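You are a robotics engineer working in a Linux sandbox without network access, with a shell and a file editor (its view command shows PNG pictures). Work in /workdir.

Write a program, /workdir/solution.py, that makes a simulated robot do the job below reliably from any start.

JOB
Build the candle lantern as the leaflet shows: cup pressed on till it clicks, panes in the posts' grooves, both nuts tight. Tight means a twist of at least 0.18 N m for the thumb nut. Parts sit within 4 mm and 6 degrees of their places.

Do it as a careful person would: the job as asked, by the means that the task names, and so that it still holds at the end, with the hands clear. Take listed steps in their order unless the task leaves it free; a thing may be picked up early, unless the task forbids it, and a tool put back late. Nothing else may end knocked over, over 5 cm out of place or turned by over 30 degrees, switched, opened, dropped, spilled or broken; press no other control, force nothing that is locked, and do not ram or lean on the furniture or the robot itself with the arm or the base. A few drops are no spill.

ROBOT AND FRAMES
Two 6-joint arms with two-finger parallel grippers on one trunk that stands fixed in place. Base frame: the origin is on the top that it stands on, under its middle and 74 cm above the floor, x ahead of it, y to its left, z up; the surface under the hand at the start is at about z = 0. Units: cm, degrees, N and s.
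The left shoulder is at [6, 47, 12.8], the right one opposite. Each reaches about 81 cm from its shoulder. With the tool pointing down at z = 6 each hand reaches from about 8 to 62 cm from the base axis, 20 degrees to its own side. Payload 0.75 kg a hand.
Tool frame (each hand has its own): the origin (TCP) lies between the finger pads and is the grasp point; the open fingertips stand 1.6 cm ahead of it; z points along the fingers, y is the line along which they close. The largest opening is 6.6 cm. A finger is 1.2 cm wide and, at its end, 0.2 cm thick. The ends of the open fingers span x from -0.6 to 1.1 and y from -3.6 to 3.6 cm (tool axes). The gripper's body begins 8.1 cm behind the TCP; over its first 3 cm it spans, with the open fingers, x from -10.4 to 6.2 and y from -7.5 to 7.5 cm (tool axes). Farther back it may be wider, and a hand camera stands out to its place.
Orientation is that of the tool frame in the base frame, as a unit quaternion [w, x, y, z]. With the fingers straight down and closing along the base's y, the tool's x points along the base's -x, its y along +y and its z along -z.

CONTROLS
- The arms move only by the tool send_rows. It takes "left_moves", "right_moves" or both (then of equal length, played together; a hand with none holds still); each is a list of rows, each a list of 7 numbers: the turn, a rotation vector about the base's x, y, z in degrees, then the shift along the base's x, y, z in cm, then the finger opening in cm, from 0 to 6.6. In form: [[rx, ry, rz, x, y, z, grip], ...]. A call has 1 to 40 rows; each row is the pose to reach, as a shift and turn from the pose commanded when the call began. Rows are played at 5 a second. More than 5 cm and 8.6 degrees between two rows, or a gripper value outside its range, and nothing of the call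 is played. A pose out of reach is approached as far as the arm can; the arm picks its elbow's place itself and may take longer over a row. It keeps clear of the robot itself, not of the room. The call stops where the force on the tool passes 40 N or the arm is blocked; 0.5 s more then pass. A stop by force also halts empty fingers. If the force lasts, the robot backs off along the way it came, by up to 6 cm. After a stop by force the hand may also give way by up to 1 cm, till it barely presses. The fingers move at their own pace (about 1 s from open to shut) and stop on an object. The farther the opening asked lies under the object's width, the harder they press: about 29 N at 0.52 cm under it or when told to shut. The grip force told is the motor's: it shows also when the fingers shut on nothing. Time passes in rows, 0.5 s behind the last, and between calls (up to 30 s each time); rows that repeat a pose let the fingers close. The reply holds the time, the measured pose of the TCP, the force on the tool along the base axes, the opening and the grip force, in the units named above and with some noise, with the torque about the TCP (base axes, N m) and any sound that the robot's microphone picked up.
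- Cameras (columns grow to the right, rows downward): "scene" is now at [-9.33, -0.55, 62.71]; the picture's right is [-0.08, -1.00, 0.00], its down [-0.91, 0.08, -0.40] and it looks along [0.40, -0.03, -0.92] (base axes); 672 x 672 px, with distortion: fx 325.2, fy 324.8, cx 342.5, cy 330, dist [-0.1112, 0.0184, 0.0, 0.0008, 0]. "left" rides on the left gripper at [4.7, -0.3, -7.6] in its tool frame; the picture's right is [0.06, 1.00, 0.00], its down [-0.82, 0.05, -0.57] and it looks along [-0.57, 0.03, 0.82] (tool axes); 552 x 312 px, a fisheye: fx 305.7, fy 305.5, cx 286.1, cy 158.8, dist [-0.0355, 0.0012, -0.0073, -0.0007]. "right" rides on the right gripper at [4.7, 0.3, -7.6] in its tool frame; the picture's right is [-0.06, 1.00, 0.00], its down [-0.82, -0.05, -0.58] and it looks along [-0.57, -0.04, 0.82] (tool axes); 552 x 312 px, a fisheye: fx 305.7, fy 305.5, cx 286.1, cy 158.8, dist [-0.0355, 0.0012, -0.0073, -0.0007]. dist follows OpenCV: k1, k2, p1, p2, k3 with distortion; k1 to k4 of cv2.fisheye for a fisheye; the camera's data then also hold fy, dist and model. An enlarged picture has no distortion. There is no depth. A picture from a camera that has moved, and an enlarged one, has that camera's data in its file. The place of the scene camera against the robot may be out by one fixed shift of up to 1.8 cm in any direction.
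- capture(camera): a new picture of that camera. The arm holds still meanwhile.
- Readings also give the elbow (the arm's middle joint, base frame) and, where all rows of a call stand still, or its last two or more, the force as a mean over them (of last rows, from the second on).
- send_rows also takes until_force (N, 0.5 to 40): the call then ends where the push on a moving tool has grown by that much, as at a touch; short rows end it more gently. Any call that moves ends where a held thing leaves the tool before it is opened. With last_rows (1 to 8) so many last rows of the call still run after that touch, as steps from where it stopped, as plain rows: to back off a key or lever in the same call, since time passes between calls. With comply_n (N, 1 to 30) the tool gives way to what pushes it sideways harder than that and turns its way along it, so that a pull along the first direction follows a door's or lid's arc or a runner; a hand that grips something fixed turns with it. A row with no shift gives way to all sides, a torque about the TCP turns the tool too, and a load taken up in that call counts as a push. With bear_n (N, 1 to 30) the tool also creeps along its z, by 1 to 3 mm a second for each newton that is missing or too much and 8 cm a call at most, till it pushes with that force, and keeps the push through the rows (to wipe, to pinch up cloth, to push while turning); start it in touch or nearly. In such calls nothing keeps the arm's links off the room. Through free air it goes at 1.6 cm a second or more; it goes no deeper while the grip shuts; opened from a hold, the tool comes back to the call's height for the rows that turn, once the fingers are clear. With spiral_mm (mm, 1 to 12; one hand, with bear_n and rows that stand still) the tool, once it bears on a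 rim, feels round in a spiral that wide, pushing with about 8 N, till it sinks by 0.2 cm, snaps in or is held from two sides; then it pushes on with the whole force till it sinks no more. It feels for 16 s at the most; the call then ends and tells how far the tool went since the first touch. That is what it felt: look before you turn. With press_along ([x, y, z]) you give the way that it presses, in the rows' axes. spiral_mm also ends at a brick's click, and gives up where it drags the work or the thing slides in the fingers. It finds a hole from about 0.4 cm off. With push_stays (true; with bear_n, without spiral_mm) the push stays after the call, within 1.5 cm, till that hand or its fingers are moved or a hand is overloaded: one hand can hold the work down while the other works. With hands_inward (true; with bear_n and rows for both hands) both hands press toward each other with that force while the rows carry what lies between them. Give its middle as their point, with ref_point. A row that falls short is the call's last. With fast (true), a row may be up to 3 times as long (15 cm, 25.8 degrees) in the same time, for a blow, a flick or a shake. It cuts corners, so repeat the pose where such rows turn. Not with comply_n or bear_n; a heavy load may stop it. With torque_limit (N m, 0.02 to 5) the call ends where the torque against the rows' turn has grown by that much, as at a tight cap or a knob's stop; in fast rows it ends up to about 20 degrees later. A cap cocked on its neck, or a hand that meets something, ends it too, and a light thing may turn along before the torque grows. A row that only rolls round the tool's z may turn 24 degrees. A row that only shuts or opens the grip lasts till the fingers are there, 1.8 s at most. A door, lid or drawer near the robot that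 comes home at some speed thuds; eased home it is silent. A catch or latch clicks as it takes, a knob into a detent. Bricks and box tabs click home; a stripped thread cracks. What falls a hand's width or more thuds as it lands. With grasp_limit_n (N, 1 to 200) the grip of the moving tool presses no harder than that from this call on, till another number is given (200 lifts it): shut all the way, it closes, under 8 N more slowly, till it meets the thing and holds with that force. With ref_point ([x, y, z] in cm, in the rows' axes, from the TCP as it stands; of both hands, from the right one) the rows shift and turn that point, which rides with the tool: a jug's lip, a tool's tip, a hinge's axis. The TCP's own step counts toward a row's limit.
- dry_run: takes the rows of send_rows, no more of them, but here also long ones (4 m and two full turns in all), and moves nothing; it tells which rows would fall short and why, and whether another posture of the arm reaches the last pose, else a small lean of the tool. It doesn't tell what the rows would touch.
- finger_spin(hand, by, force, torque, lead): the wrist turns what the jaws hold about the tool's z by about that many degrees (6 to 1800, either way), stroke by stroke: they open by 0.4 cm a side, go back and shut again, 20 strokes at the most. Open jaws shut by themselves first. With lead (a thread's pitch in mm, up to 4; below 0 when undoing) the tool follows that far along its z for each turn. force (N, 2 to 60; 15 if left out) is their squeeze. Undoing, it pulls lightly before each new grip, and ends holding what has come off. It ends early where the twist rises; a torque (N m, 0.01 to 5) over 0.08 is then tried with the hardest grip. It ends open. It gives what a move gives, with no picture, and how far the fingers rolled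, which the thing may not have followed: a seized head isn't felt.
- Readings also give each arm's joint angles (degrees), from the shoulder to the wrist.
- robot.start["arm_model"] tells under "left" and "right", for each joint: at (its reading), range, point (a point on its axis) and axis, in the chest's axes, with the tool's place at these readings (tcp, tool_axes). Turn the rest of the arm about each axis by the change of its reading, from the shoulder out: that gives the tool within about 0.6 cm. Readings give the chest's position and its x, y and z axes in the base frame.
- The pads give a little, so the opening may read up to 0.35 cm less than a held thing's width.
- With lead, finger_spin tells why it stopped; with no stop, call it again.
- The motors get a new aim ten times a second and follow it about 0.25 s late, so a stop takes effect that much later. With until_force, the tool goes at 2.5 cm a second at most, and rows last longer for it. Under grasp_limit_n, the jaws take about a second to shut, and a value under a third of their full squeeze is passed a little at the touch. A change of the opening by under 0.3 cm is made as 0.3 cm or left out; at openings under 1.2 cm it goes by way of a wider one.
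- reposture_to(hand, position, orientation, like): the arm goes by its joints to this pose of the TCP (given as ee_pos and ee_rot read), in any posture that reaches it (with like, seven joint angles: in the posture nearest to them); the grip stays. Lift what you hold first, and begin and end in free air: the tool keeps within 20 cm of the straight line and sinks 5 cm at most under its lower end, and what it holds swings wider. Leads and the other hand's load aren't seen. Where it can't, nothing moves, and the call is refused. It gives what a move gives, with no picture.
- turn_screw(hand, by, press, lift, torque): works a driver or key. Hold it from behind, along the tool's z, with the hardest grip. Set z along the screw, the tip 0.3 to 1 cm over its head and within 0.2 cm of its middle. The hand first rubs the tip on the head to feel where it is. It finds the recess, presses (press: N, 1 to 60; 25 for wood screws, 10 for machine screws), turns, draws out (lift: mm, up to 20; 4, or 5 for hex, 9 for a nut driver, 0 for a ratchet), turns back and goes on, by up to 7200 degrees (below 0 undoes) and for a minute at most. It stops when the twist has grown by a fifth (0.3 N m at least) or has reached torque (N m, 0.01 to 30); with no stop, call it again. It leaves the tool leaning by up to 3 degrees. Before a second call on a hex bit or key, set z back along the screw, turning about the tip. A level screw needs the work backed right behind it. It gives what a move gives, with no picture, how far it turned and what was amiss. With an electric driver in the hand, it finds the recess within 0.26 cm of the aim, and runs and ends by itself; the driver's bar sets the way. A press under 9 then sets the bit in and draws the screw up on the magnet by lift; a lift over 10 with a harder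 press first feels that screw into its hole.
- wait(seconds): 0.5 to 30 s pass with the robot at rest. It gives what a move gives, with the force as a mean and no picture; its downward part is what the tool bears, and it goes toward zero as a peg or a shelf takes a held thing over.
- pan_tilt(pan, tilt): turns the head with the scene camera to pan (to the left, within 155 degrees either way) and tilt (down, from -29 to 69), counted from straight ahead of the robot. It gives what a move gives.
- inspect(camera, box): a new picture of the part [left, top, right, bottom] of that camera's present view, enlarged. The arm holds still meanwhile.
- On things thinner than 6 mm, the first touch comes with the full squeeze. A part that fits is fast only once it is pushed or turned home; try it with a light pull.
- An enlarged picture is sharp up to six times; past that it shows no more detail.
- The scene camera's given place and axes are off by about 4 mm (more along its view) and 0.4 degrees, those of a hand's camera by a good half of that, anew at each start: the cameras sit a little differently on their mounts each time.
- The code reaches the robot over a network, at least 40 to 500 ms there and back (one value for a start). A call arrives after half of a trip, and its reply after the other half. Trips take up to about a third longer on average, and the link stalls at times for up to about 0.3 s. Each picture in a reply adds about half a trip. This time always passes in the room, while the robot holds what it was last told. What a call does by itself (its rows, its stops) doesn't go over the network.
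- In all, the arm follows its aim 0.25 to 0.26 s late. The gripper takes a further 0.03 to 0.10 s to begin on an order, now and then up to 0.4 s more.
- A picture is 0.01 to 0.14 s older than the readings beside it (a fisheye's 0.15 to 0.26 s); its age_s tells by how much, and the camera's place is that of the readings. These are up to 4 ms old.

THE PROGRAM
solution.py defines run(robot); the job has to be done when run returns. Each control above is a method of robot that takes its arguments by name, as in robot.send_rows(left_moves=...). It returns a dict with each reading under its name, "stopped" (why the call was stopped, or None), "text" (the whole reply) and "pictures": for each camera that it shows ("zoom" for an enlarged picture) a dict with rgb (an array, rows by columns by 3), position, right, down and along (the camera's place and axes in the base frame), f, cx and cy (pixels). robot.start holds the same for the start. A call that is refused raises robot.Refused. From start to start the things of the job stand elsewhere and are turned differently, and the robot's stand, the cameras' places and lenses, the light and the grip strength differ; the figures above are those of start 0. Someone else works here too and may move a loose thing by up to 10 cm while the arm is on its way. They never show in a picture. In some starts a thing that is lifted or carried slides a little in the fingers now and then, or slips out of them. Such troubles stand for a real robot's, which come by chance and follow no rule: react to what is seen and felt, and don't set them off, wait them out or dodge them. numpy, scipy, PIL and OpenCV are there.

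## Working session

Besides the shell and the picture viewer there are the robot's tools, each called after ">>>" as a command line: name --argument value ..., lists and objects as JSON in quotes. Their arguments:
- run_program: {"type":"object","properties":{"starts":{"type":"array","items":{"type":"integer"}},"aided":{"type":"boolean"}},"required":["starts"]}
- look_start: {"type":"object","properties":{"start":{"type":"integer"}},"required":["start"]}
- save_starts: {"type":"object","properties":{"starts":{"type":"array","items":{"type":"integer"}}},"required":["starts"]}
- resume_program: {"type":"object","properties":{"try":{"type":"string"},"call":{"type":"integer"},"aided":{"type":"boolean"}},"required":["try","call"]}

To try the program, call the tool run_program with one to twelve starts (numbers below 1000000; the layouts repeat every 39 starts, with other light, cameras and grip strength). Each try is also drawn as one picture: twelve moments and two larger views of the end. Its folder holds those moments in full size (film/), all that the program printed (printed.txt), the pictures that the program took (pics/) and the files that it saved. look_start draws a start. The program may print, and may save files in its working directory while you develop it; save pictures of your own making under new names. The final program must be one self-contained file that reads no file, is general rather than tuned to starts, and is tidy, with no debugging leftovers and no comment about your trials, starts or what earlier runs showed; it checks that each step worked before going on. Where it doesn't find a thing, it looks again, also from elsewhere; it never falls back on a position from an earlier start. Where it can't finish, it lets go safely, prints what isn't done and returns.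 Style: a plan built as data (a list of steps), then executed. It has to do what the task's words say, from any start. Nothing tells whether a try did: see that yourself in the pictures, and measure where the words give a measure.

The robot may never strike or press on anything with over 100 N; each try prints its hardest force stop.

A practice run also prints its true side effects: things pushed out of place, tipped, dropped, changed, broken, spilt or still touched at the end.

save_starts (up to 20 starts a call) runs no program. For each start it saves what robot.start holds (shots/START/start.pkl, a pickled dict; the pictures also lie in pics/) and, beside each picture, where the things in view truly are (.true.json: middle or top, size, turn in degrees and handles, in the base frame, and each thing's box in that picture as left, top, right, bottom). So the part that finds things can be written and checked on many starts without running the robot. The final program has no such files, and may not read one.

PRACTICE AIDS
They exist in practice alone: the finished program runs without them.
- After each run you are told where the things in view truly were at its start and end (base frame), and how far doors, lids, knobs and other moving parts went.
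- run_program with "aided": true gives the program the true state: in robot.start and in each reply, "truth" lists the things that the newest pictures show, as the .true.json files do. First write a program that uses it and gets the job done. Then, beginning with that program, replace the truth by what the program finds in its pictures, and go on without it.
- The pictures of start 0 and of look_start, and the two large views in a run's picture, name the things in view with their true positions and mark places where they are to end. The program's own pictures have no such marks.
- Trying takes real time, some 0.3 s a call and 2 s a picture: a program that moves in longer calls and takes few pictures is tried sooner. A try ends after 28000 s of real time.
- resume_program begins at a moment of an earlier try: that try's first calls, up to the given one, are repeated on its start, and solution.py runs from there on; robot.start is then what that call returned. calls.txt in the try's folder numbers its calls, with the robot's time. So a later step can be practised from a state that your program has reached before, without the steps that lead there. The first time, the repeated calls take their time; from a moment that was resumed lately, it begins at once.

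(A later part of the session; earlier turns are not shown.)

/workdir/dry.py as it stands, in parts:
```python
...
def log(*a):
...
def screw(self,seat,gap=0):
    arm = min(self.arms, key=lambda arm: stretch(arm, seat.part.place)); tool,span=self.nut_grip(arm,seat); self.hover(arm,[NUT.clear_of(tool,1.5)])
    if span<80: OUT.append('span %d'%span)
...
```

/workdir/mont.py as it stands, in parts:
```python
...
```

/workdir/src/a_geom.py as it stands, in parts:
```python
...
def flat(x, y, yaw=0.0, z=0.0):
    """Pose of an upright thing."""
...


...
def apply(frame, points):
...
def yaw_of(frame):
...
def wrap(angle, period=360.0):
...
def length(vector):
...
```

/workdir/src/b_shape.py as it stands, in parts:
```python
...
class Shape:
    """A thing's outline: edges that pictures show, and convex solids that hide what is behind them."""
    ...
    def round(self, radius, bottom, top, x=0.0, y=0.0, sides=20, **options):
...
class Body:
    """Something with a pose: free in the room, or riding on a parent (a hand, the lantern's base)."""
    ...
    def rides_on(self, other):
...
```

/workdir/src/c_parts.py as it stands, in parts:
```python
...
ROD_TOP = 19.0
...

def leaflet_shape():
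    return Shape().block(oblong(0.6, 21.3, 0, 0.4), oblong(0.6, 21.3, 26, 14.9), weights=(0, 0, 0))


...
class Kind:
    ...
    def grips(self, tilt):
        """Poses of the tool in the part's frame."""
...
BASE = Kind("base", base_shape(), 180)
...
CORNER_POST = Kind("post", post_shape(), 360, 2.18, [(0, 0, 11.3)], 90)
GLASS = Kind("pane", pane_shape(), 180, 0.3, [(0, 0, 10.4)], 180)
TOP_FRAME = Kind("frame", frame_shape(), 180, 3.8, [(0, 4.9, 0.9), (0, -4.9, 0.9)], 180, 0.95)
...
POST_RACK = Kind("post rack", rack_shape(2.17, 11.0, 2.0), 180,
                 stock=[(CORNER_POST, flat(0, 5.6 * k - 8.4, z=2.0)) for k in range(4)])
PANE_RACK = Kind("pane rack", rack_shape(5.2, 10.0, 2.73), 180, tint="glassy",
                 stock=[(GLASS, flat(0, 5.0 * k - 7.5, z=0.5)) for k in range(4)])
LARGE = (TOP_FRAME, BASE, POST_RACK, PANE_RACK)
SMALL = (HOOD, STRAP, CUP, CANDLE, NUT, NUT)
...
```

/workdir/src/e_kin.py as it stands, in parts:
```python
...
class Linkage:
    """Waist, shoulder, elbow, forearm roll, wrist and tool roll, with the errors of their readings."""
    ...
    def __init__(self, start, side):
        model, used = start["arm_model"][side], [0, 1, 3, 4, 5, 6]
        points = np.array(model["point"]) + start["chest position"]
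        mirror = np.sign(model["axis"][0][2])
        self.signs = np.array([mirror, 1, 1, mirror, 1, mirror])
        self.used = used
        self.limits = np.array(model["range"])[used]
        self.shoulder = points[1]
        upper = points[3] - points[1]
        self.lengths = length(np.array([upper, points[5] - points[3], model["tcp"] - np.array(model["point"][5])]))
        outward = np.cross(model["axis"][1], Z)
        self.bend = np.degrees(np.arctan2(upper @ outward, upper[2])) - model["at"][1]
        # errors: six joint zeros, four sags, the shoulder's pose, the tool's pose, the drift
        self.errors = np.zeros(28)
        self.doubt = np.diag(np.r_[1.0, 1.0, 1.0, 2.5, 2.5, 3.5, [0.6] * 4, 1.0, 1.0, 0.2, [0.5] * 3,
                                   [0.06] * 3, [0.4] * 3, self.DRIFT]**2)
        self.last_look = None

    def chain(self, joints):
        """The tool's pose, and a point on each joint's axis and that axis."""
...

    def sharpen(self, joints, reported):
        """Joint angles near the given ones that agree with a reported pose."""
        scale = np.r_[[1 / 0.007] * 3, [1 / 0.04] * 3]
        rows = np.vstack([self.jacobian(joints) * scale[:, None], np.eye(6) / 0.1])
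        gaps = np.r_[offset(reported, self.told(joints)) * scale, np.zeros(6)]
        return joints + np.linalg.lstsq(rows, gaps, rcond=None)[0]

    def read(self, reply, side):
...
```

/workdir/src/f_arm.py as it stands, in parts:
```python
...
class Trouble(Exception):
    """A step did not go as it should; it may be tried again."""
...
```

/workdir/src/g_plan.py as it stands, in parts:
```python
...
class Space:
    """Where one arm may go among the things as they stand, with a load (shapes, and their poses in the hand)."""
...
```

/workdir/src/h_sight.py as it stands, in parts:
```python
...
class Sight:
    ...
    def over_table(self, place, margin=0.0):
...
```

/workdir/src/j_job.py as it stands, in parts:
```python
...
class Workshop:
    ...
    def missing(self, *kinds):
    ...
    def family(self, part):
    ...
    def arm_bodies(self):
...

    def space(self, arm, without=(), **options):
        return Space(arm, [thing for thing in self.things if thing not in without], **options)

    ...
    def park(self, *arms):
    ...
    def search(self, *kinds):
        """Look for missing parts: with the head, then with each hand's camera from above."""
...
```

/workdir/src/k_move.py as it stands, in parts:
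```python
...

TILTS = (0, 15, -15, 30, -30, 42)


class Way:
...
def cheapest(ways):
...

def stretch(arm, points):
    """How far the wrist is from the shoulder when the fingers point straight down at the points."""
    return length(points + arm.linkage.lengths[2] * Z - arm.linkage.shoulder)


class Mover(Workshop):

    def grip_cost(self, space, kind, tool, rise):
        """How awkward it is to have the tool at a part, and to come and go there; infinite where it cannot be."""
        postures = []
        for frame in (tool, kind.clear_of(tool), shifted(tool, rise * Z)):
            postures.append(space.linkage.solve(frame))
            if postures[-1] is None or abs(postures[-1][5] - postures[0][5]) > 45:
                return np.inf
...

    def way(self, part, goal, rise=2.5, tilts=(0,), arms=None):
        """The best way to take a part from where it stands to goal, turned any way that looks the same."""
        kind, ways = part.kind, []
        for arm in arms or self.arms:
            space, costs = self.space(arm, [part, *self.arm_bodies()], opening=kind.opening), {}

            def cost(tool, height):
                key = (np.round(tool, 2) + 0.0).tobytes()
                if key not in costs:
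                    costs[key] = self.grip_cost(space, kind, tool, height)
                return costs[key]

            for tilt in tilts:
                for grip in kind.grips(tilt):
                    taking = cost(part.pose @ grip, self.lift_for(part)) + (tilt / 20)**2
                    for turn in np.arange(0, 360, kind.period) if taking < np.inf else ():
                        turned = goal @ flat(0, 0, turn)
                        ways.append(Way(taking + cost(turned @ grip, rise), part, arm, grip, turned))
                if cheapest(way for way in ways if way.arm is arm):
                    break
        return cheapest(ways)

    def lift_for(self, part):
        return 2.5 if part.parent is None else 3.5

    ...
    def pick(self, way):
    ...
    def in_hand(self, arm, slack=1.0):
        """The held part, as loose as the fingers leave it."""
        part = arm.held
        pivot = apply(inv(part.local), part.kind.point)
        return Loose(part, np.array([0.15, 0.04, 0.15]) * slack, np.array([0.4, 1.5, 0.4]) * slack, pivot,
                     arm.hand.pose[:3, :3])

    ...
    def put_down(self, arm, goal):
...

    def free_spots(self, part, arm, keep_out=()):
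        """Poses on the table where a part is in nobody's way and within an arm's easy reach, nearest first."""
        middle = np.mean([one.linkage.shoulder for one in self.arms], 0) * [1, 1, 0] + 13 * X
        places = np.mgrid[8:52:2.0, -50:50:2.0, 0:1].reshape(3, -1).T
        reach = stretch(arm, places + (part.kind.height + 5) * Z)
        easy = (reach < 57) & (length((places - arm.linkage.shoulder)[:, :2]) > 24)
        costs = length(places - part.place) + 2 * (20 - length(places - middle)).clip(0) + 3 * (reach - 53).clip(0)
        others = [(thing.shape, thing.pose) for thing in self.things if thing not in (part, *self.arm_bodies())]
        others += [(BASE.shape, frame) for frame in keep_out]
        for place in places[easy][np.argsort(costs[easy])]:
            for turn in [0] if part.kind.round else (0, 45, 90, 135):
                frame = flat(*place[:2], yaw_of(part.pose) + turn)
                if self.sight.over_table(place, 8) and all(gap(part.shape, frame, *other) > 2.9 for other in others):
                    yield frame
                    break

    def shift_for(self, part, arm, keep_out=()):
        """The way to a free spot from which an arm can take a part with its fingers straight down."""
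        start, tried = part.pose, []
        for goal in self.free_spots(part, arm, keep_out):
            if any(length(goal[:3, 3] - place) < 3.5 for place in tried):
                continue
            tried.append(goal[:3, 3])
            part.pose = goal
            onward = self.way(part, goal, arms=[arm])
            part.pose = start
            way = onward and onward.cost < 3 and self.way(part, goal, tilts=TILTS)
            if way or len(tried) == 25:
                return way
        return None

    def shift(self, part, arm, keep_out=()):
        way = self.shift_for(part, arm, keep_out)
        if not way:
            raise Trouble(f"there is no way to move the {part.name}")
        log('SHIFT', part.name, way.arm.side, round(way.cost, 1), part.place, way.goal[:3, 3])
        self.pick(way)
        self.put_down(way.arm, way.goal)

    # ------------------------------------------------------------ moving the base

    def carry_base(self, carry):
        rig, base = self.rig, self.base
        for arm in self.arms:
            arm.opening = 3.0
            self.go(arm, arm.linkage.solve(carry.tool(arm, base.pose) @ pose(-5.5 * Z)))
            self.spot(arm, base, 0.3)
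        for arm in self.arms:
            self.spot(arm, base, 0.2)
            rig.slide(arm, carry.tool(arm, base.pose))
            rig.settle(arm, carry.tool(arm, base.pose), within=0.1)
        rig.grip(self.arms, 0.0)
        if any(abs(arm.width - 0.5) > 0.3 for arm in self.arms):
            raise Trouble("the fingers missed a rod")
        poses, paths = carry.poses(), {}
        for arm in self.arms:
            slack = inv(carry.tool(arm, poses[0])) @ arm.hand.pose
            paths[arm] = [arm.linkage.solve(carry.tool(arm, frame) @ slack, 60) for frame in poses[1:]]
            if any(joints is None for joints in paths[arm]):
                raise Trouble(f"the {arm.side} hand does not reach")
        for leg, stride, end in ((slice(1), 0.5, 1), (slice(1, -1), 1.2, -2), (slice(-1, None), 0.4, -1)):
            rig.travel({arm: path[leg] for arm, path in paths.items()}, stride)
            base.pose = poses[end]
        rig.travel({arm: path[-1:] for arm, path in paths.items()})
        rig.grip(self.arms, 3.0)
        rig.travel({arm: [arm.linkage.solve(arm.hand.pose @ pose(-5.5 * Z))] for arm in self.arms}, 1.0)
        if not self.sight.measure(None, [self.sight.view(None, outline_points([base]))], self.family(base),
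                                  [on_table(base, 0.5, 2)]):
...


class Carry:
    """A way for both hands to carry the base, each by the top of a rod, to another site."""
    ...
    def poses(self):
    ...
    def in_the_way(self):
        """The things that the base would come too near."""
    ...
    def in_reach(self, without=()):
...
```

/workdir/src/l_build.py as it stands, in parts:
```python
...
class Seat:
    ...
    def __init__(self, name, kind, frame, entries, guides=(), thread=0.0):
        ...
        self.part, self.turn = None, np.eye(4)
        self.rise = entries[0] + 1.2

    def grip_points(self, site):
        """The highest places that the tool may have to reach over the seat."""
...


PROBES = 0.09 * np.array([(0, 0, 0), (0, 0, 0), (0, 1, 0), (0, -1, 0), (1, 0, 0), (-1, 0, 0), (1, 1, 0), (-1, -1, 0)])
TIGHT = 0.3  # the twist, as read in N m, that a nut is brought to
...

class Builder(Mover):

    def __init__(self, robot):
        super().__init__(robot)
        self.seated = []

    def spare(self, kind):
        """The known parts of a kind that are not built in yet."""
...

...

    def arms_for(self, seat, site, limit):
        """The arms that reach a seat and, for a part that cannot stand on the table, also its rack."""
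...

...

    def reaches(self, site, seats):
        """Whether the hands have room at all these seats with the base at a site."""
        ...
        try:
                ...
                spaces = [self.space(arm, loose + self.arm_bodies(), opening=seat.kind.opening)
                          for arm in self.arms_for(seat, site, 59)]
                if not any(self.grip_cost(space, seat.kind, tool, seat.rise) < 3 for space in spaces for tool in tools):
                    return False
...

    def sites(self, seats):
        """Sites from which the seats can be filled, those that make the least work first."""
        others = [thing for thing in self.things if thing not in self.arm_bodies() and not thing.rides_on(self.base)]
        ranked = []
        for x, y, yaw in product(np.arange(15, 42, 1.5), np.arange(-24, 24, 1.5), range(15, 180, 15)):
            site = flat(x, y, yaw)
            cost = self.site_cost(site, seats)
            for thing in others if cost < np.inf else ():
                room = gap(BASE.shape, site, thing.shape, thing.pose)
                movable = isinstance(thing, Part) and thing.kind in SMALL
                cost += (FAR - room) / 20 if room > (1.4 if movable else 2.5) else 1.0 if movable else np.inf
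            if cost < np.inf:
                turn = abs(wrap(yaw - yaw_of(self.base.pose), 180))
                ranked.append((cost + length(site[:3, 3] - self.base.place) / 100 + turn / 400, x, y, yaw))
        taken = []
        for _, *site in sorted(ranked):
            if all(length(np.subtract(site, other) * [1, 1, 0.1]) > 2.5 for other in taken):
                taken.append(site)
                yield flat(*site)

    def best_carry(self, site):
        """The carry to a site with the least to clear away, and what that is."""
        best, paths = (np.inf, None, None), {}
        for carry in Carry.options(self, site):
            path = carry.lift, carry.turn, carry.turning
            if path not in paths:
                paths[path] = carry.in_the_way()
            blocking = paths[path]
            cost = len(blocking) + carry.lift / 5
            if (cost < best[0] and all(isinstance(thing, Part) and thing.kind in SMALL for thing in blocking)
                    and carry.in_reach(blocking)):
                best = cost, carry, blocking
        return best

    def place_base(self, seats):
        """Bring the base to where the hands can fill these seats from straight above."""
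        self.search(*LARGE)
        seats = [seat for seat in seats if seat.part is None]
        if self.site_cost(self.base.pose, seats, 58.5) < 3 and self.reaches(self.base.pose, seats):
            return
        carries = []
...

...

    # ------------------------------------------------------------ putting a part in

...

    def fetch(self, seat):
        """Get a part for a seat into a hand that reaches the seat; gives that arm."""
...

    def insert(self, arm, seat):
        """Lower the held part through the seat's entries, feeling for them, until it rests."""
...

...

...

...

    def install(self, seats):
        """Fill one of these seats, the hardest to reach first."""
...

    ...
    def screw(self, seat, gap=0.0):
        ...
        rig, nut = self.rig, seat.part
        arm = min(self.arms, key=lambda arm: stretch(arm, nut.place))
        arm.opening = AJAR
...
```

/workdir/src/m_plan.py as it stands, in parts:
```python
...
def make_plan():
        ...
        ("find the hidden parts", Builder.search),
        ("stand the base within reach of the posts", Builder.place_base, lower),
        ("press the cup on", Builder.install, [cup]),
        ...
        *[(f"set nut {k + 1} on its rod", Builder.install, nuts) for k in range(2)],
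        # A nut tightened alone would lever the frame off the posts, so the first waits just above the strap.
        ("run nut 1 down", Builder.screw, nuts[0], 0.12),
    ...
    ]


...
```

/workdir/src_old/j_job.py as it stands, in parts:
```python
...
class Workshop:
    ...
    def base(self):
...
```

```bash
cd /workdir && python - <<'EOF'
p='src/c_parts.py'; s=open(p).read()
s=s.replace('[(0, 0, 10.4)], 180)','[(0, 0, 10.0)], 180)')
s=s.replace('''def leaflet_shape():''','''def lantern_shape():
    """The room that the finished lantern takes."""
    return Shape().box(10, 6.8, 0, ROD_TOP, weights=(0, 0, 0)).box(5.4, 3.9, ROD_TOP, 24.5, weights=(0, 0, 0))


def leaflet_shape():''')
open(p,'w').write(s)
p='src/e_kin.py'; s=open(p).read()
s=s.replace('''    def sharpen(self''','''    def stretch(self, points):
        """How far the wrist is from the shoulder when the fingers point straight down at points near the middle."""
        key = self.errors.tobytes()
        if key != self.middle[0]:
            joints = np.array([-75 * np.sign(self.shoulder[1]), 45, 30, 0, 105, 0])
            real = self.real(joints)
            self.middle = key, self.chain(joints)[1][3] - real[:3, 3] + (real[:3, 2] + Z) * self.lengths[2]
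        return length(points + self.middle[1] - self.shoulder)

    def sharpen(self''')
s=s.replace('''        self.last_look = None

    def chain''','''        self.last_look, self.middle = None, (None, None)

    def chain''')
open(p,'w').write(s)
p='src/j_job.py'; s=open(p).read()
s=s.replace('''    def space(self, arm, without=(), **options):
        return Space(arm, [thing for thing in self.things if thing not in without], **options)''','''    def space(self, arm, without=(), also=(), **options):
        return Space(arm, [thing for thing in (*self.things, *also) if thing not in without], **options)''')
open(p,'w').write(s)
p='src/k_move.py'; s=open(p).read()
a=s.index('def stretch(arm, points):'); b=s.index('class Mover')
s=s[:a]+s[b:]
s=s.replace("def way(self, part, goal, rise=2.5, tilts=(0,), arms=None):","def way(self, part, goal, rise=2.5, tilts=(0,)):")
s=s.replace("for arm in arms or self.arms:\n            space, costs","for arm in self.arms:\n            space, costs")
s=s.replace('''    def lift_for(self, part):''','''    def takes(self, arm, part, frame, site):
        """Whether an arm could take a part at this pose from straight above, with the lantern built at a site."""
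        space = self.space(arm, [part, *self.arm_bodies(), *self.family(self.base)],
                           [Body("lantern", LANTERN, site)], opening=part.kind.opening)
        return any(self.grip_cost(space, part.kind, frame @ grip, 2.5) < 1.5 for grip in part.kind.grips(0))

    def lift_for(self, part):''')
s=s.replace("TILTS = (0, 15, -15, 30, -30, 42)\n","TILTS = (0, 15, -15, 30, -30, 42)\nLANTERN = lantern_shape()\n")
a=s.index('    def free_spots('); b=s.index('    # ------------------------------------------------------------ moving the base')
s=s[:a]+'''    def free_spots(self, part, arm, keep_out=()):
        """Poses on the table where a part is in nobody's way and within an arm's easy reach, nearest first."""
        middle = np.mean([one.linkage.shoulder for one in self.arms], 0) * [1, 1, 0] + 12 * X
        places = np.mgrid[8:52:2.0, -50:50:2.0, 0:1].reshape(3, -1).T
        reach = arm.linkage.stretch(places + (part.kind.height + 4) * Z)
        easy = (reach < 57.5) & (length((places - arm.linkage.shoulder)[:, :2]) > 24)
        crowding = (1 - length((places - middle) / [16, 24, 1])).clip(0)
        costs = length(places - part.place) + 100 * crowding + 3 * (reach - 53).clip(0)
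        others = [(thing.shape, thing.pose) for thing in self.things if thing not in (part, *self.arm_bodies())]
        others += [(BASE.shape, frame) for frame in keep_out]
        for place in places[easy][np.argsort(costs[easy])]:
            for turn in [0] if part.kind.round else (0, 45, 90, 135):
                frame = flat(*place[:2], yaw_of(part.pose) + turn)
                if self.sight.over_table(place, 8) and all(gap(part.shape, frame, *other) > 2.9 for other in others):
                    yield frame

    def shift(self, part, arm, keep_out=()):
        """Move a part to a free spot at which an arm can take it; keep_out are poses that the base will pass."""
        ways, tried = [], []
        for goal in self.free_spots(part, arm, keep_out):
            if (all(length(goal[:3, 3] - place) > 3.5 for place in tried)
                    and self.takes(arm, part, goal, keep_out[-1] if keep_out else self.base.pose)):
                tried.append(goal[:3, 3])
                ways.append(self.way(part, goal, tilts=TILTS))
                if len(tried) == 20 or (cheapest(ways) and cheapest(ways).cost < 2 + len(tried) / 3):
                    break
        way = cheapest(ways)
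        if not way:
            raise Trouble(f"there is no way to move the {part.name}")
        log('SHIFT', part.name, way.arm.side, round(way.cost, 1), part.place[:2].round(), way.goal[:2, 3])
        self.pick(way)
        self.put_down(way.arm, way.goal)

'''+s[b:]
open(p,'w').write(s)

p='src/l_build.py'; s=open(p).read()
s=s.replace("self.rise = entries[0] + 1.2","self.rise = entries[0] + 1.0")
a=s.index('    def grip_points('); b=s.index('PROBES =')
s=s[:a]+'''    def stretch(self, arm, sites):
        """How far an arm has to stretch over the seat, with the base at a site or at each of many."""
        height = self.kind.depth + max(self.rise, self.kind.overlap + 0.8)
        points = np.c_[apply(self.frame, self.kind.points) + height * Z, np.ones(len(self.kind.points))]
        return arm.linkage.stretch(np.swapaxes(sites @ points.T, -1, -2)[..., :3]).min(-1)


'''+s[b:]
a=s.index('    def arms_for('); b=s.index('    def reaches(')
s=s[:a]+'''    def arms_for(self, seat, site=None):
        """The arms that reach a seat at a site and, for a part that cannot stand on the table, also its rack."""
        racked = [part for part in self.spare(seat.kind) if part.parent in self.parts(POST_RACK, PANE_RACK)]
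        return [arm for arm in self.arms if (site is None or seat.stretch(arm, site) < Linkage.STRETCH)
                and all(arm.linkage.stretch(part.place + 12 * Z) < 60 for part in racked)]

    def site_costs(self, sites, seats):
        """For each site: how hard the arms must stretch, and how many parts would have to change hands."""
        costs = np.zeros(len(sites))
        for seat in seats:
            parts, options = self.spare(seat.kind), [np.full(len(sites), np.inf)]
            for arm in self.arms_for(seat):
                stretch = seat.stretch(arm, sites)
                strain = np.where((stretch > 35) & (stretch < 58.7), 0.4 * (stretch - 57.5).clip(0), np.inf)
                handed = parts and all(arm.linkage.stretch(part.place + 6 * Z) > 58 for part in parts)
                options.append(strain + bool(handed) * (3.0 if seat.kind is TOP_FRAME else 1.2))
            costs += np.min(options, 0)
        return costs

'''+s[b:]
s=s.replace("for arm in self.arms_for(seat, site, 59)]","for arm in self.arms_for(seat, site)]")
s=s.replace("self.grip_cost(space, seat.kind, tool, seat.rise) < 3 for","self.grip_cost(space, seat.kind, tool, seat.rise) < np.inf for")
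a=s.index('    def sites('); b=s.index('    # ------------------------------------------------------------ putting a part in')
s=s[:a]+'''    def sites(self, seats):
        """Sites from which the seats can be filled, those that make the least work first."""
        others = [thing for thing in self.things if thing not in self.arm_bodies() and not thing.rides_on(self.base)]
        grid = np.mgrid[16:42:1.5, -24:24:1.0, 15:180:15].reshape(3, -1).T
        costs = self.site_costs(np.array([flat(*site) for site in grid]), seats)
        costs += (length(grid[:, :2] - self.base.place[:2]) / 100 + (19 - grid[:, 0]).clip(0) / 10
                  + np.abs(wrap(grid[:, 2] - yaw_of(self.base.pose), 180)) / 400)
        for k, thing in product(np.flatnonzero(costs < np.inf), others):
            room = gap(BASE.shape, flat(*grid[k]), thing.shape, thing.pose) if costs[k] < np.inf else FAR
            costs[k] += (FAR - room) / 20 if room > (1.4 if movable(thing) else 2.5) else 1.0 if movable(thing) else np.inf
        taken = []
        for k in np.argsort(costs)[:np.sum(costs < np.inf)]:
            if all(length((grid[k] - other) * [1, 1, 0.1]) > 2.5 for other in taken):
                taken.append(grid[k])
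                yield flat(*grid[k])

    def best_carry(self, site):
        """The carry to a site that needs the least cleared away: its cost, itself and what is in its way."""
        best, paths = (np.inf, None, None), {}
        hemmed = [part for part in self.parts() if movable(part) and gap(part.shape, part.pose, LANTERN, site) < 9
                  and length(part.place - site[:3, 3]) < 26 and not any(
                      self.takes(arm, part, part.pose, site) for arm in self.arms)
                  and any(self.takes(arm, part, part.pose, flat(99, 0)) for arm in self.arms)]
        for carry in Carry.options(self, site):
            path = carry.lift, carry.turn, carry.turning
            if path not in paths:
                paths[path] = list(dict.fromkeys(carry.in_the_way() + hemmed))
            cost = len(paths[path]) + carry.lift / 5
            if cost < best[0] and all(map(movable, paths[path])) and carry.in_reach(paths[path]):
                best = cost, carry, paths[path]
        return best

    def place_base(self, seats):
        """Bring the base to where the hands can fill these seats from straight above."""
        carries = []
        for count, site in enumerate(self.sites(seats)):
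            cost, carry, blocking = self.best_carry(site) if self.reaches(site, seats) else (np.inf, None, None)
            if carry:
                carries.append((cost + self.site_costs(site[None], seats)[0] + count / 20, count, carry, blocking))
            if len(carries) == 4 or count == 40:
                break
        if not carries:
            raise Trouble("the base cannot be brought within reach")
        cost, _, carry, blocking = min(carries)
        log('CARRY', round(cost, 1), carry.site[:2, 3], yaw_of(carry.site).round(), round(carry.turn), carry.lift, list(carry.tilts.values()), [b.name for b in blocking])
        for part in sorted(blocking, key=lambda part: -part.kind.height):
            wanted = [arm for seat in seats if seat.kind is part.kind for arm in self.arms_for(seat, carry.site)]
            nearest = min(wanted or [self.glazier()], key=lambda arm: length(part.place - arm.linkage.shoulder))
            self.shift(part, nearest, carry.poses())
        self.park()
        self.carry_base(carry)

    def glazier(self):
        """The arm by the pane rack, which also does most of the steps after the panes."""
        return min(self.arms, key=lambda arm: length(self.parts(PANE_RACK)[0].place - arm.linkage.shoulder))

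'''+s[b:]
s=s.replace(" and gap(part.shape, part.pose, LANTERN, site) < 9\n                  and length","\n                  and length")
s=s.replace('''class Builder(Mover):
''','''def movable(thing):
    return isinstance(thing, Part) and thing.kind in SMALL and thing.parent is None


class Builder(Mover):
''')
a=s.index('    def fetch('); b=s.index('    def insert(')
s=s[:a]+'''    def hardest(self, seats):
        """Of the seats that are still empty, the one that is hardest to reach."""
        return max((seat for seat in seats if seat.part is None), key=lambda seat: min(
            [seat.stretch(arm, self.base.pose) for arm in self.arms_for(seat)] or [0]))

    def fetch(self, seats, stage):
        """Get a part for one of the seats into a hand that reaches that seat; gives the arm and the seat.

        Where no hand has a way, the base is stood elsewhere for the rest of the stage, or the part is brought nearer.
        """
        kind = seats[0].kind
        self.search(*LARGE, *[kind] * (not self.spare(kind)))
        for _ in range(4):
            seat, parts = self.hardest(seats), self.spare(kind)
            if not parts or self.missing(BASE):
                raise Trouble(f"no {kind.name if self.base in self.things else 'base'} is to be seen")
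            way = cheapest(self.way(part, self.base.pose @ seat.frame, seat.rise) for part in parts)
            if way:
                log('WAY', seat.name, way.arm.side, round(way.cost, 1))
                seat.turn = inv(self.base.pose @ seat.frame) @ way.goal
                self.pick(way)
                return way.arm, seat
            rest = [seat for seat in stage if seat.part is None]
            if not self.reaches(self.base.pose, rest) and not any(part.kind is TOP_FRAME for part in self.seated):
                self.place_base(rest)
            elif self.arms_for(seat, self.base.pose) and parts[0].parent is None:
                self.shift(*min(product(parts, self.arms_for(seat, self.base.pose)),
                                key=lambda pair: pair[1].linkage.stretch(pair[0].place)))
        raise Trouble(f"there is no way to bring the {kind.name} to its seat")

'''+s[b:]
a=s.index('    def install('); b=s.index('        part = arm.held\n        self.insert')
s=s[:a]+'''    def install(self, seats, stage):
        """Fill one of these seats; stage are all the seats that are filled with the base at one site."""
        if not self.under_way or not self.under_way[0].held:
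            self.under_way = self.fetch(seats, stage)
        arm, seat = self.under_way
'''+s[b:]
s=s.replace("        self.seated = []\n","        self.seated, self.under_way = [], None\n")
s=s.replace("key=lambda arm: stretch(arm, nut.place))","key=lambda arm: arm.linkage.stretch(nut.place))")
open(p,'w').write(s)
p='src/m_plan.py'; s=open(p).read()
a=s.index('        ("stand the base within reach of the posts"'); b=s.index('        # A nut tightened')
s=s[:a]+'''        ("press the cup on", Builder.install, [cup], lower),
        ("put the candle in", Builder.install, [candle], lower),
        *[(f"put post {k + 1} in", Builder.install, posts, lower) for k in range(4)],
        *[(f"slide pane {k + 1} in", Builder.install, panes, upper) for k in range(4)],
        ("put the top frame on", Builder.install, [frame], upper),
        ("put the hood in", Builder.install, [hood], upper),
        ("put the strap on", Builder.install, [strap], upper),
        *[(f"set nut {k + 1} on its rod", Builder.install, nuts, upper) for k in range(2)],
'''+s[b:]
open(p,'w').write(s)
EOF
sed -i 's/key=lambda arm: stretch(arm, seat.part.place))/key=lambda arm: arm.linkage.stretch(seat.part.place))/' dry.py
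export OMP_NUM_THREADS=1; (timeout 560 python dry.py 1 $(seq 0 2 22) > /tmp/a.txt 2>&1 & timeout 560 python dry.py 1 $(seq 1 2 23) > /tmp/b.txt 2>&1; wait); cat /tmp/a.txt /tmp/b.txt | sort -n | sed 's/\.\]/]/g; s/\. / /g; s/\[ /[/g; s/\[35, 35\] //g'
```

```text
0 ok 29s lrllllrrrrlrrrr max (3.5, 'pane') | CARRY 0.4 [23.5 7 ] 165.0 -20 1.5 [] | CARRY 1.8 [16 -7] 45.0 -120 1.5 ['nut'] | SHIFT nut right 1.3 [12 -4] [16 -24] | span 70 | span 70
1 FAIL slide pane 4 in: there is no way to bring the pane to its seat 19s llllllrrr max (3.5, 'pane') | SHIFT cup right 3.6 [36 -7] [8 20] | CARRY 1.8 [16 -7] 45.0 -39 1.5 ['hood'] | SHIFT hood right 0.8 [16 -1] [30 -18]
2 ok 30s llllllrrrrlrrrr max (3.5, 'pane') | SHIFT cup left 1.4 [7 -15] [8 16] | SHIFT candle right 4.3 [47 -21] [8 18] | CARRY 1.8 [16 -6] 45.0 46 1.5 ['hood'] | SHIFT hood right 1.1 [28 -15] [26 -22] | span 70 | span 70
3 ok 33s llllllrrrrlrrrr max (3.4, 'pane') | CARRY 3.5 [31 10] 90.0 -1 1.5 ['candle', 'nut'] | SHIFT candle left 0.8 [20 4] [20 24] | SHIFT nut left 4.6 [38 23] [8 -20] | SHIFT cup left 1.8 [55 11] [48 18] | CARRY 1.8 [17.5 -6 ] 165.0 75 1.5 ['nut'] | SHIFT nut right 1.4 [24 -12] [26 -28]
4 ok 31s rlllllrrrrlrrrr max (3.8, 'pane') | CARRY 3.3 [19 5] 75.0 -15 1.5 ['strap', 'candle', 'nut'] | SHIFT candle left 0.8 [16 2] [8 20] | SHIFT strap right 2.9 [37 -3] [26 -22] | SHIFT nut left 1.8 [28 18] [8 -16] | CARRY 2.8 [16 -6] 45.0 -30 1.5 ['nut', 'nut'] | SHIFT nut right 0.8 [8 -16] [8 -22] | SHIFT nut right 1.6 [26 -18] [30 -16]
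5 ok 20s rrllllrrrrlrrrr max (3.4, 'pane') | CARRY 0.3 [26.5 7 ] 15.0 -2 1.5 [] | CARRY 2.0 [16 -6] 45.0 30 1.5 ['nut'] | SHIFT nut right 0.8 [24 -13] [30 -16] | span 70 | span 70
6 ok 18s rrllllrrrrlrrrr max (3.5, 'pane') | CARRY 0.3 [26.5 6 ] 120.0 6 1.5 [] | CARRY 1.8 [16 -6] 45.0 -75 1.5 ['hood'] | SHIFT hood right 0.8 [9 -9] [42 -8]
7 ok 18s llllllrrrrlrrrr max (3.8, 'pane') | CARRY 0.3 [35.5 14 ] 105.0 15 1.5 [] | CARRY 2.8 [19 -7] 30.0 -75 1.5 ['hood', 'strap'] | SHIFT strap right 1.0 [24 -18] [28 -20] | SHIFT hood right 1.0 [31 -7] [32 -28] | SHIFT nut left 3.9 [55 6] [36 -2] | span 70 | span 70
8 ok 23s rrllllrrrrlrrrr max (3.5, 'pane') | CARRY 2.0 [23.5 4 ] 30.0 -52 1.5 ['cup'] | SHIFT cup right 1.0 [24 -0] [28 -36] | CARRY 2.0 [16 -6] 45.0 15 1.5 ['strap'] | SHIFT strap right 0.9 [24 -20] [24 -24] | span 70 | span 70
9 ok 17s llllllrrrrlrrrr max (3.8, 'pane') | CARRY 0.3 [28 9] 90.0 5 1.5 [] | CARRY 1.7 [16 -6] 45.0 -45 1.5 ['strap'] | SHIFT strap right 1.2 [7 -13] [18 -26] | SHIFT nut left 3.5 [50 -1] [36 -2]
10 ok 23s llllllrrrrlrrrr max (3.5, 'pane') | SHIFT cup left 2.0 [48 3] [38 22] | SHIFT candle right 3.1 [20 -25] [8 20] | CARRY 1.1 [16 -6] 45.0 28 1.5 []
11 ok 19s lrllllrrrrlrrrr max (3.5, 'pane') | CARRY 1.3 [19 4] 90.0 24 1.5 ['hood'] | SHIFT hood right 0.8 [19 -1] [8 -20] | CARRY 1.7 [16 -6] 45.0 -45 1.5 ['hood'] | SHIFT hood right 0.8 [8 -20] [18 -26]
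12 FAIL put the top frame on: there is no way to move the frame 90s llllllrrrr max (4.0, 'pane') | CARRY 1.4 [19 18] 165.0 73 1.5 [35, 55] ['candle'] | SHIFT candle left 0.9 [31 6] [8 6] | CARRY 7.4 [23.5 -11 ] 60.0 -105 3.5 [35, 55] ['hood', 'nut'] | SHIFT hood right 0.8 [27 -2] [8 -22] | SHIFT nut right 1.1 [16 -25] [24 -30]
13 ok 34s llllllrrrrlrrrr max (3.5, 'pane') | CARRY 0.3 [34 13] 60.0 1 1.5 [] | SHIFT candle left 4.2 [38 34] [22 28] | CARRY 2.9 [19 -7] 30.0 -30 1.5 ['hood', 'nut'] | SHIFT hood right 0.8 [10 -11] [22 -22] | SHIFT nut right 1.0 [20 4] [8 -22] | span 70 | span 70
14 ok 20s lrllllrrrrlrrrr max (3.5, 'pane') | CARRY 1.3 [19 5] 75.0 8 1.5 ['cup'] | SHIFT cup left 0.8 [17 10] [8 20] | CARRY 0.6 [16 -6] 45.0 -30 1.5 [] | SHIFT nut right 3.2 [63 -18] [40 -8] | span 70 | span 70
15 ok 29s lrllllrrrrlrrrr max (3.5, 'pane') | CARRY 2.3 [22 4] 15.0 -85 1.5 ['strap', 'nut'] | SHIFT strap right 1.2 [18 2] [12 -22] | SHIFT nut right 1.8 [30 -8] [30 -16] | CARRY 2.6 [16 -6] 45.0 30 1.5 ['strap', 'nut'] | SHIFT strap right 1.0 [12 -22] [18 -26] | SHIFT nut right 2.2 [30 -16] [30 -14]
16 FAIL put post 2 in: the left arm has no free way 17s lrll max (1.4, 'post') | CARRY 2.3 [20.5 4 ] 15.0 17 1.5 ['hood', 'cup'] | SHIFT hood right 0.8 [26 -8] [32 -12] | SHIFT cup left 0.8 [16 6] [8 20]
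17 FAIL put post 2 in: the left arm has no free way 14s lrll max (1.4, 'post') | CARRY 1.3 [17.5 5 ] 15.0 -88 1.5 ['nut'] | SHIFT nut right 1.2 [24 -3] [20 -24]
18 FAIL press the cup on: there is no way to move the cup 32s  max 0 | CARRY 3.6 [29.5 8 ] 30.0 43 1.5 [35, 55] ['candle', 'nut'] | SHIFT candle left 0.8 [21 1] [8 20] | SHIFT nut right 0.8 [15 2] [34 -6]
19 ok 18s llllllrrrrlrrrr max (3.4, 'pane') | CARRY 0.3 [26.5 8 ] 150.0 2 1.5 [] | CARRY 1.8 [19 -7] 30.0 -120 1.5 ['nut'] | SHIFT nut right 1.5 [25 -21] [20 -24] | span 70 | span 70
20 FAIL press the cup on: the base cannot be brought within reach 1s  max 0 | 
21 ok 23s lrllllrrrrlrrrr max (3.5, 'pane') | CARRY 0.5 [20.5 5 ] 165.0 88 1.5 [] | CARRY 1.9 [16 -7] 45.0 -120 1.5 ['hood'] | SHIFT hood right 1.4 [17 -10] [26 -22] | span 70 | span 70
22 ok 25s rrllllrrrrlrrrr max (3.5, 'pane') | CARRY 2.3 [19 5] 15.0 -78 1.5 ['nut', 'nut'] | SHIFT nut right 1.4 [17 -6] [18 -24] | SHIFT nut right 0.9 [16 9] [40 -8] | CARRY 2.4 [16 -6] 45.0 30 6.0 ['hood'] | SHIFT hood right 0.8 [5 -19] [30 -40] | span 70 | span 70
23 FAIL slide pane 1 in: the right arm has no free way 30s llllll max (1.3, 'post') | CARRY 1.6 [34 16] 15.0 -7 1.5 [] | SHIFT candle right 3.1 [28 -34] [8 20] | CARRY 2.7 [16 -6] 45.0 30 1.5 ['strap', 'nut'] | SHIFT strap right 1.0 [28 -4] [14 -24] | SHIFT nut right 1.3 [13 -4] [14 -24]
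```

```bash
cd /workdir && ls && wc -l src/*.py && cat harness.py dev.py
```

```text
__pycache__
cal5.pkl
cal5left.pkl
cal5right.pkl
dev.py
dry.py
explib.py
harness.py
kin0.py
layouts.json
mont.py
ov.py
parfit.py
pics
plot.py
runs
shots
solution.py
src
src_old
start0
t1.py
t10.py
t11.py
t12.py
t13.py
t14.py
t15.py
t16.py
t17.py
t18.py
t19.py
t2.py
t20.py
t21.py
t22.py
t23.py
t24.py
t3.py
t4.py
t5.py
t6.py
t7.py
t8.py
t9.py
tab.py
    79 src/a_geom.py
   148 src/b_shape.py
   195 src/c_parts.py
   326 src/d_view.py
   144 src/e_kin.py
   178 src/f_arm.py
    89 src/g_plan.py
   164 src/h_sight.py
   142 src/j_job.py
   258 src/k_move.py
   360 src/l_build.py
    63 src/m_plan.py
  2146 total
"""dev only: logging, checkpoints, truth"""
from dev import *
import dev,os
LOG=open('log.txt','w') if not os.getcwd().rstrip('/').endswith('workdir') else sys.stdout
class Counted:
    def __init__(s,robot,n=0): s.__dict__.update(r=robot,n=n,truth=None,last=None,t=0,pic=None)
    def __getattr__(s,k):
        a=getattr(s.r,k)
        if k in('start','Refused'): return a
        def f(**kw):
            s.__dict__['n']+=1; r=a(**kw); s.__dict__['last']=r
            if r.get('truth'): s.__dict__['truth']=r['truth']
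            if 't' in r: s.__dict__['t']=r['t']
            if r.get('stopped'): log('STOPPED',r['stopped'])
            extra=[l for l in r['text'].split('\n') if not l.startswith(('t:','left_','right_','chest','head pan','left joints allow','right joints allow','taken','truth'))] if k not in('capture','inspect') else []
            if extra: log('EXTRA',extra)
            return r
        return f
R=[None]
def log(*a):
    print('[%d %.0fs]'%((R[0].n,R[0].t) if R[0] else (0,0)),*a,file=LOG,flush=True)
def fmt(T): return '(%.2f %.2f %.2f y%.1f l%.1f)'%(*T[:3,3],yaw_of(T),lean_of(T))
_measure=Sight.measure
def measure(self,arm,views,bodies,loose,*a,**k):
    t=time.process_time(); h0=arm.hand.pose if arm else None; fits=[]
    _undo=Loose.undo; shots=[]
    def draw():
        if not shots: shots.append([overlay(v,bodies,self.screens()) for v in views])
    def undo(s): draw(); _undo(s)
    _q=Fit.quality
    def q(s,b=None): fits[:]=[s]; return _q(s,b)
    Loose.undo=undo; Fit.quality=q
    try: f=_measure(self,arm,views,bodies,loose,*a,**k)
    finally: Loose.undo=_undo; Fit.quality=_q
    draw(); os.makedirs('ov',exist_ok=True); mont(shots[0],len(views),'ov/%04d.jpg'%R[0].n)
    log('look',arm.side[0] if arm else '-','OK' if f else 'FAIL',' '.join('%s %.2f/%d'%(b.name,fits[0].quality(b),fits[0].seen[b]) for b in bodies),'| hand',offset(arm.hand.pose,h0) if arm else '',
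        *['| %s %s'%(l.body.name,offset(l.frame(),(l.first if l.body.parent is None else l.body.parent.pose@l.first)@l.pivot)) for l in loose[:3]],'%.1fs'%(time.process_time()-t))
    return f
Sight.measure=measure
def wrap_robot(robot,n=0): R[0]=Counted(robot,n); return R[0]
def save(shop,tag=''):
    r=shop.rig.robot; shop.rig.robot=None; rep=shop.rig.reply; shop.rig.reply=None
    pickle.dump((shop,r.n),open('state_%d.pkl'%r.n,'wb')); shop.rig.robot=r; shop.rig.reply=rep; log('SAVED',tag)
def load(robot,path):
    shop,n=pickle.load(open('/workdir/runs/'+path,'rb')); shop.rig.robot=wrap_robot(robot,n)
    for a in shop.arms:
        if a.side+'_ee_pos' in robot.start: assert np.abs(a.linkage.read(robot.start,a.side)-a.joints).max()<1,'wrong call'
    for a in shop.arms:
        if not hasattr(a,'play'): a.play=Play(); a.play.bands[:,0]=a.aim-a.joints-a.way*a.play.HALF
    for p in shop.parts(): p.kind=[k for k in globals().values() if isinstance(k,Kind) and k.name==p.name][0]; p.shape=p.kind.shape
    if hasattr(shop,'plan'):
        new=make_plan()
        for a,b in zip(new,shop.plan): a.__dict__.update({k:v for k,v in b.__dict__.items() if k in('part','turn')})
        shop.plan=new
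    return shop
NAMES={'lantern base':BASE,'beeswax candle':CANDLE,'corner post':CORNER_POST,'glass pane':GLASS,'top frame':TOP_FRAME,'copper hood':HOOD,'strap handle':STRAP,'candle cup':CUP,'thumb nut':NUT}
def seed(shop,truth):
    for t in truth:
        k=NAMES[t['name']]; shop.things.append(Part(k,flat(*t['centre'][:2],t['yaw'],{CORNER_POST:2.0,GLASS:0.5}.get(k,0))))
    for k,r in((CORNER_POST,POST_RACK),(GLASS,PANE_RACK)):
        p=np.array([b.place for b in shop.parts(k)]); rack=Part(r,flat(p[:,0].mean(),p[:,1].mean())); shop.things.append(rack)
        for b in shop.parts(k): b.attach(rack)
def show_truth(*names):
    for t in R[0].truth or []:
        if any(n in t['name'] for n in names): log('   truth',t['name'],t['centre'],t['yaw'],t['tilt'],t['foot_top_z'])

_nudge=Rig.nudge
VERBOSE=[0]
def nudge(self,arm,goal,point,shift):
    b=apply(arm.hand.pose,point); _nudge(self,arm,goal,point,shift); a=apply(arm.hand.pose,point)
    if VERBOSE[0]: log('   nudge',shift,'gone',a-b,'miss',apply(goal,point)-a,offset(goal,arm.hand.pose)[3:],'F',arm.force)
Rig.nudge=nudge
dev.log=log
REC=open('play.txt','w') if LOG is not sys.stdout else None
_rows=Arm.rows
def rows(self,path):
    self.play.rec=(self.side,self.joints,path[-1]); return _rows(self,path)
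Arm.rows=rows
_learn=Play.learn
def learn(self,way,short,travel):
    side,q0,goal=self.rec
    print(R[0].n,int(side=='right'),*np.r_[q0,goal,way,self.lead(way),short,self.bands[:,1]].round(3),file=REC,flush=True)
    _learn(self,way,short,travel)
Play.learn=learn
import glob,pickle,json,sys,time
for f in sorted(glob.glob('/workdir/src/*.py')): exec(compile(open(f).read(),f,'exec'))
np.set_printoptions(precision=2,suppress=True,linewidth=180)
from mont import mont
def pics(run): return [l for l in pickle.load(open(run+'/log.pkl','rb')) if l[5] is not None]
def overlay(view,bodies,screens=(),k=1,crop=None,gamma=0.8):
    im=cv2.resize((255*(view.rgb/255)**gamma).astype(np.uint8),None,fx=k,fy=k,interpolation=cv2.INTER_CUBIC)
    allp=[]
    for b in bodies:
        t=Trace(view,b,[*bodies,*screens],4.0)
        if len(t.points)==0: continue
        t.locate(); gap,clear=t.match(3,1); allp.append(t.pixels)
        for p,g,c in zip(t.pixels,gap,clear):
            q=np.rint((p+0.5)*k-0.5).astype(int)
            im[max(q[1],0):q[1]+1+(k>1),max(q[0],0):q[0]+1+(k>1)]=(0,255,0) if abs(g)<1 and c>0.4 else (255,0,255)
    if crop and allp:
        a=np.vstack(allp); c=((a.min(0)+a.max(0))/2*k).astype(int); c=c.clip(crop//2,np.maximum(np.array(im.shape[1::-1])-crop//2,crop//2))
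        im=im[max(c[1]-crop//2,0):c[1]+crop//2,max(c[0]-crop//2,0):c[0]+crop//2]
    return im
def filepic(base):
    p=json.load(open(base+'.json')); p['rgb']=cv2.imread(base+'.png')[...,::-1].copy(); return p
def rectify(view,frame,hx,hy,s=40):
    gx,gy=np.meshgrid(np.arange(-hx,hx,1/s),np.arange(hy,-hy,-1/s))
    px=view.project(apply(frame,np.stack([gx,gy,0*gx],-1))).astype(np.float32)
    return cv2.remap(view.rgb,px,None,cv2.INTER_CUBIC)
```

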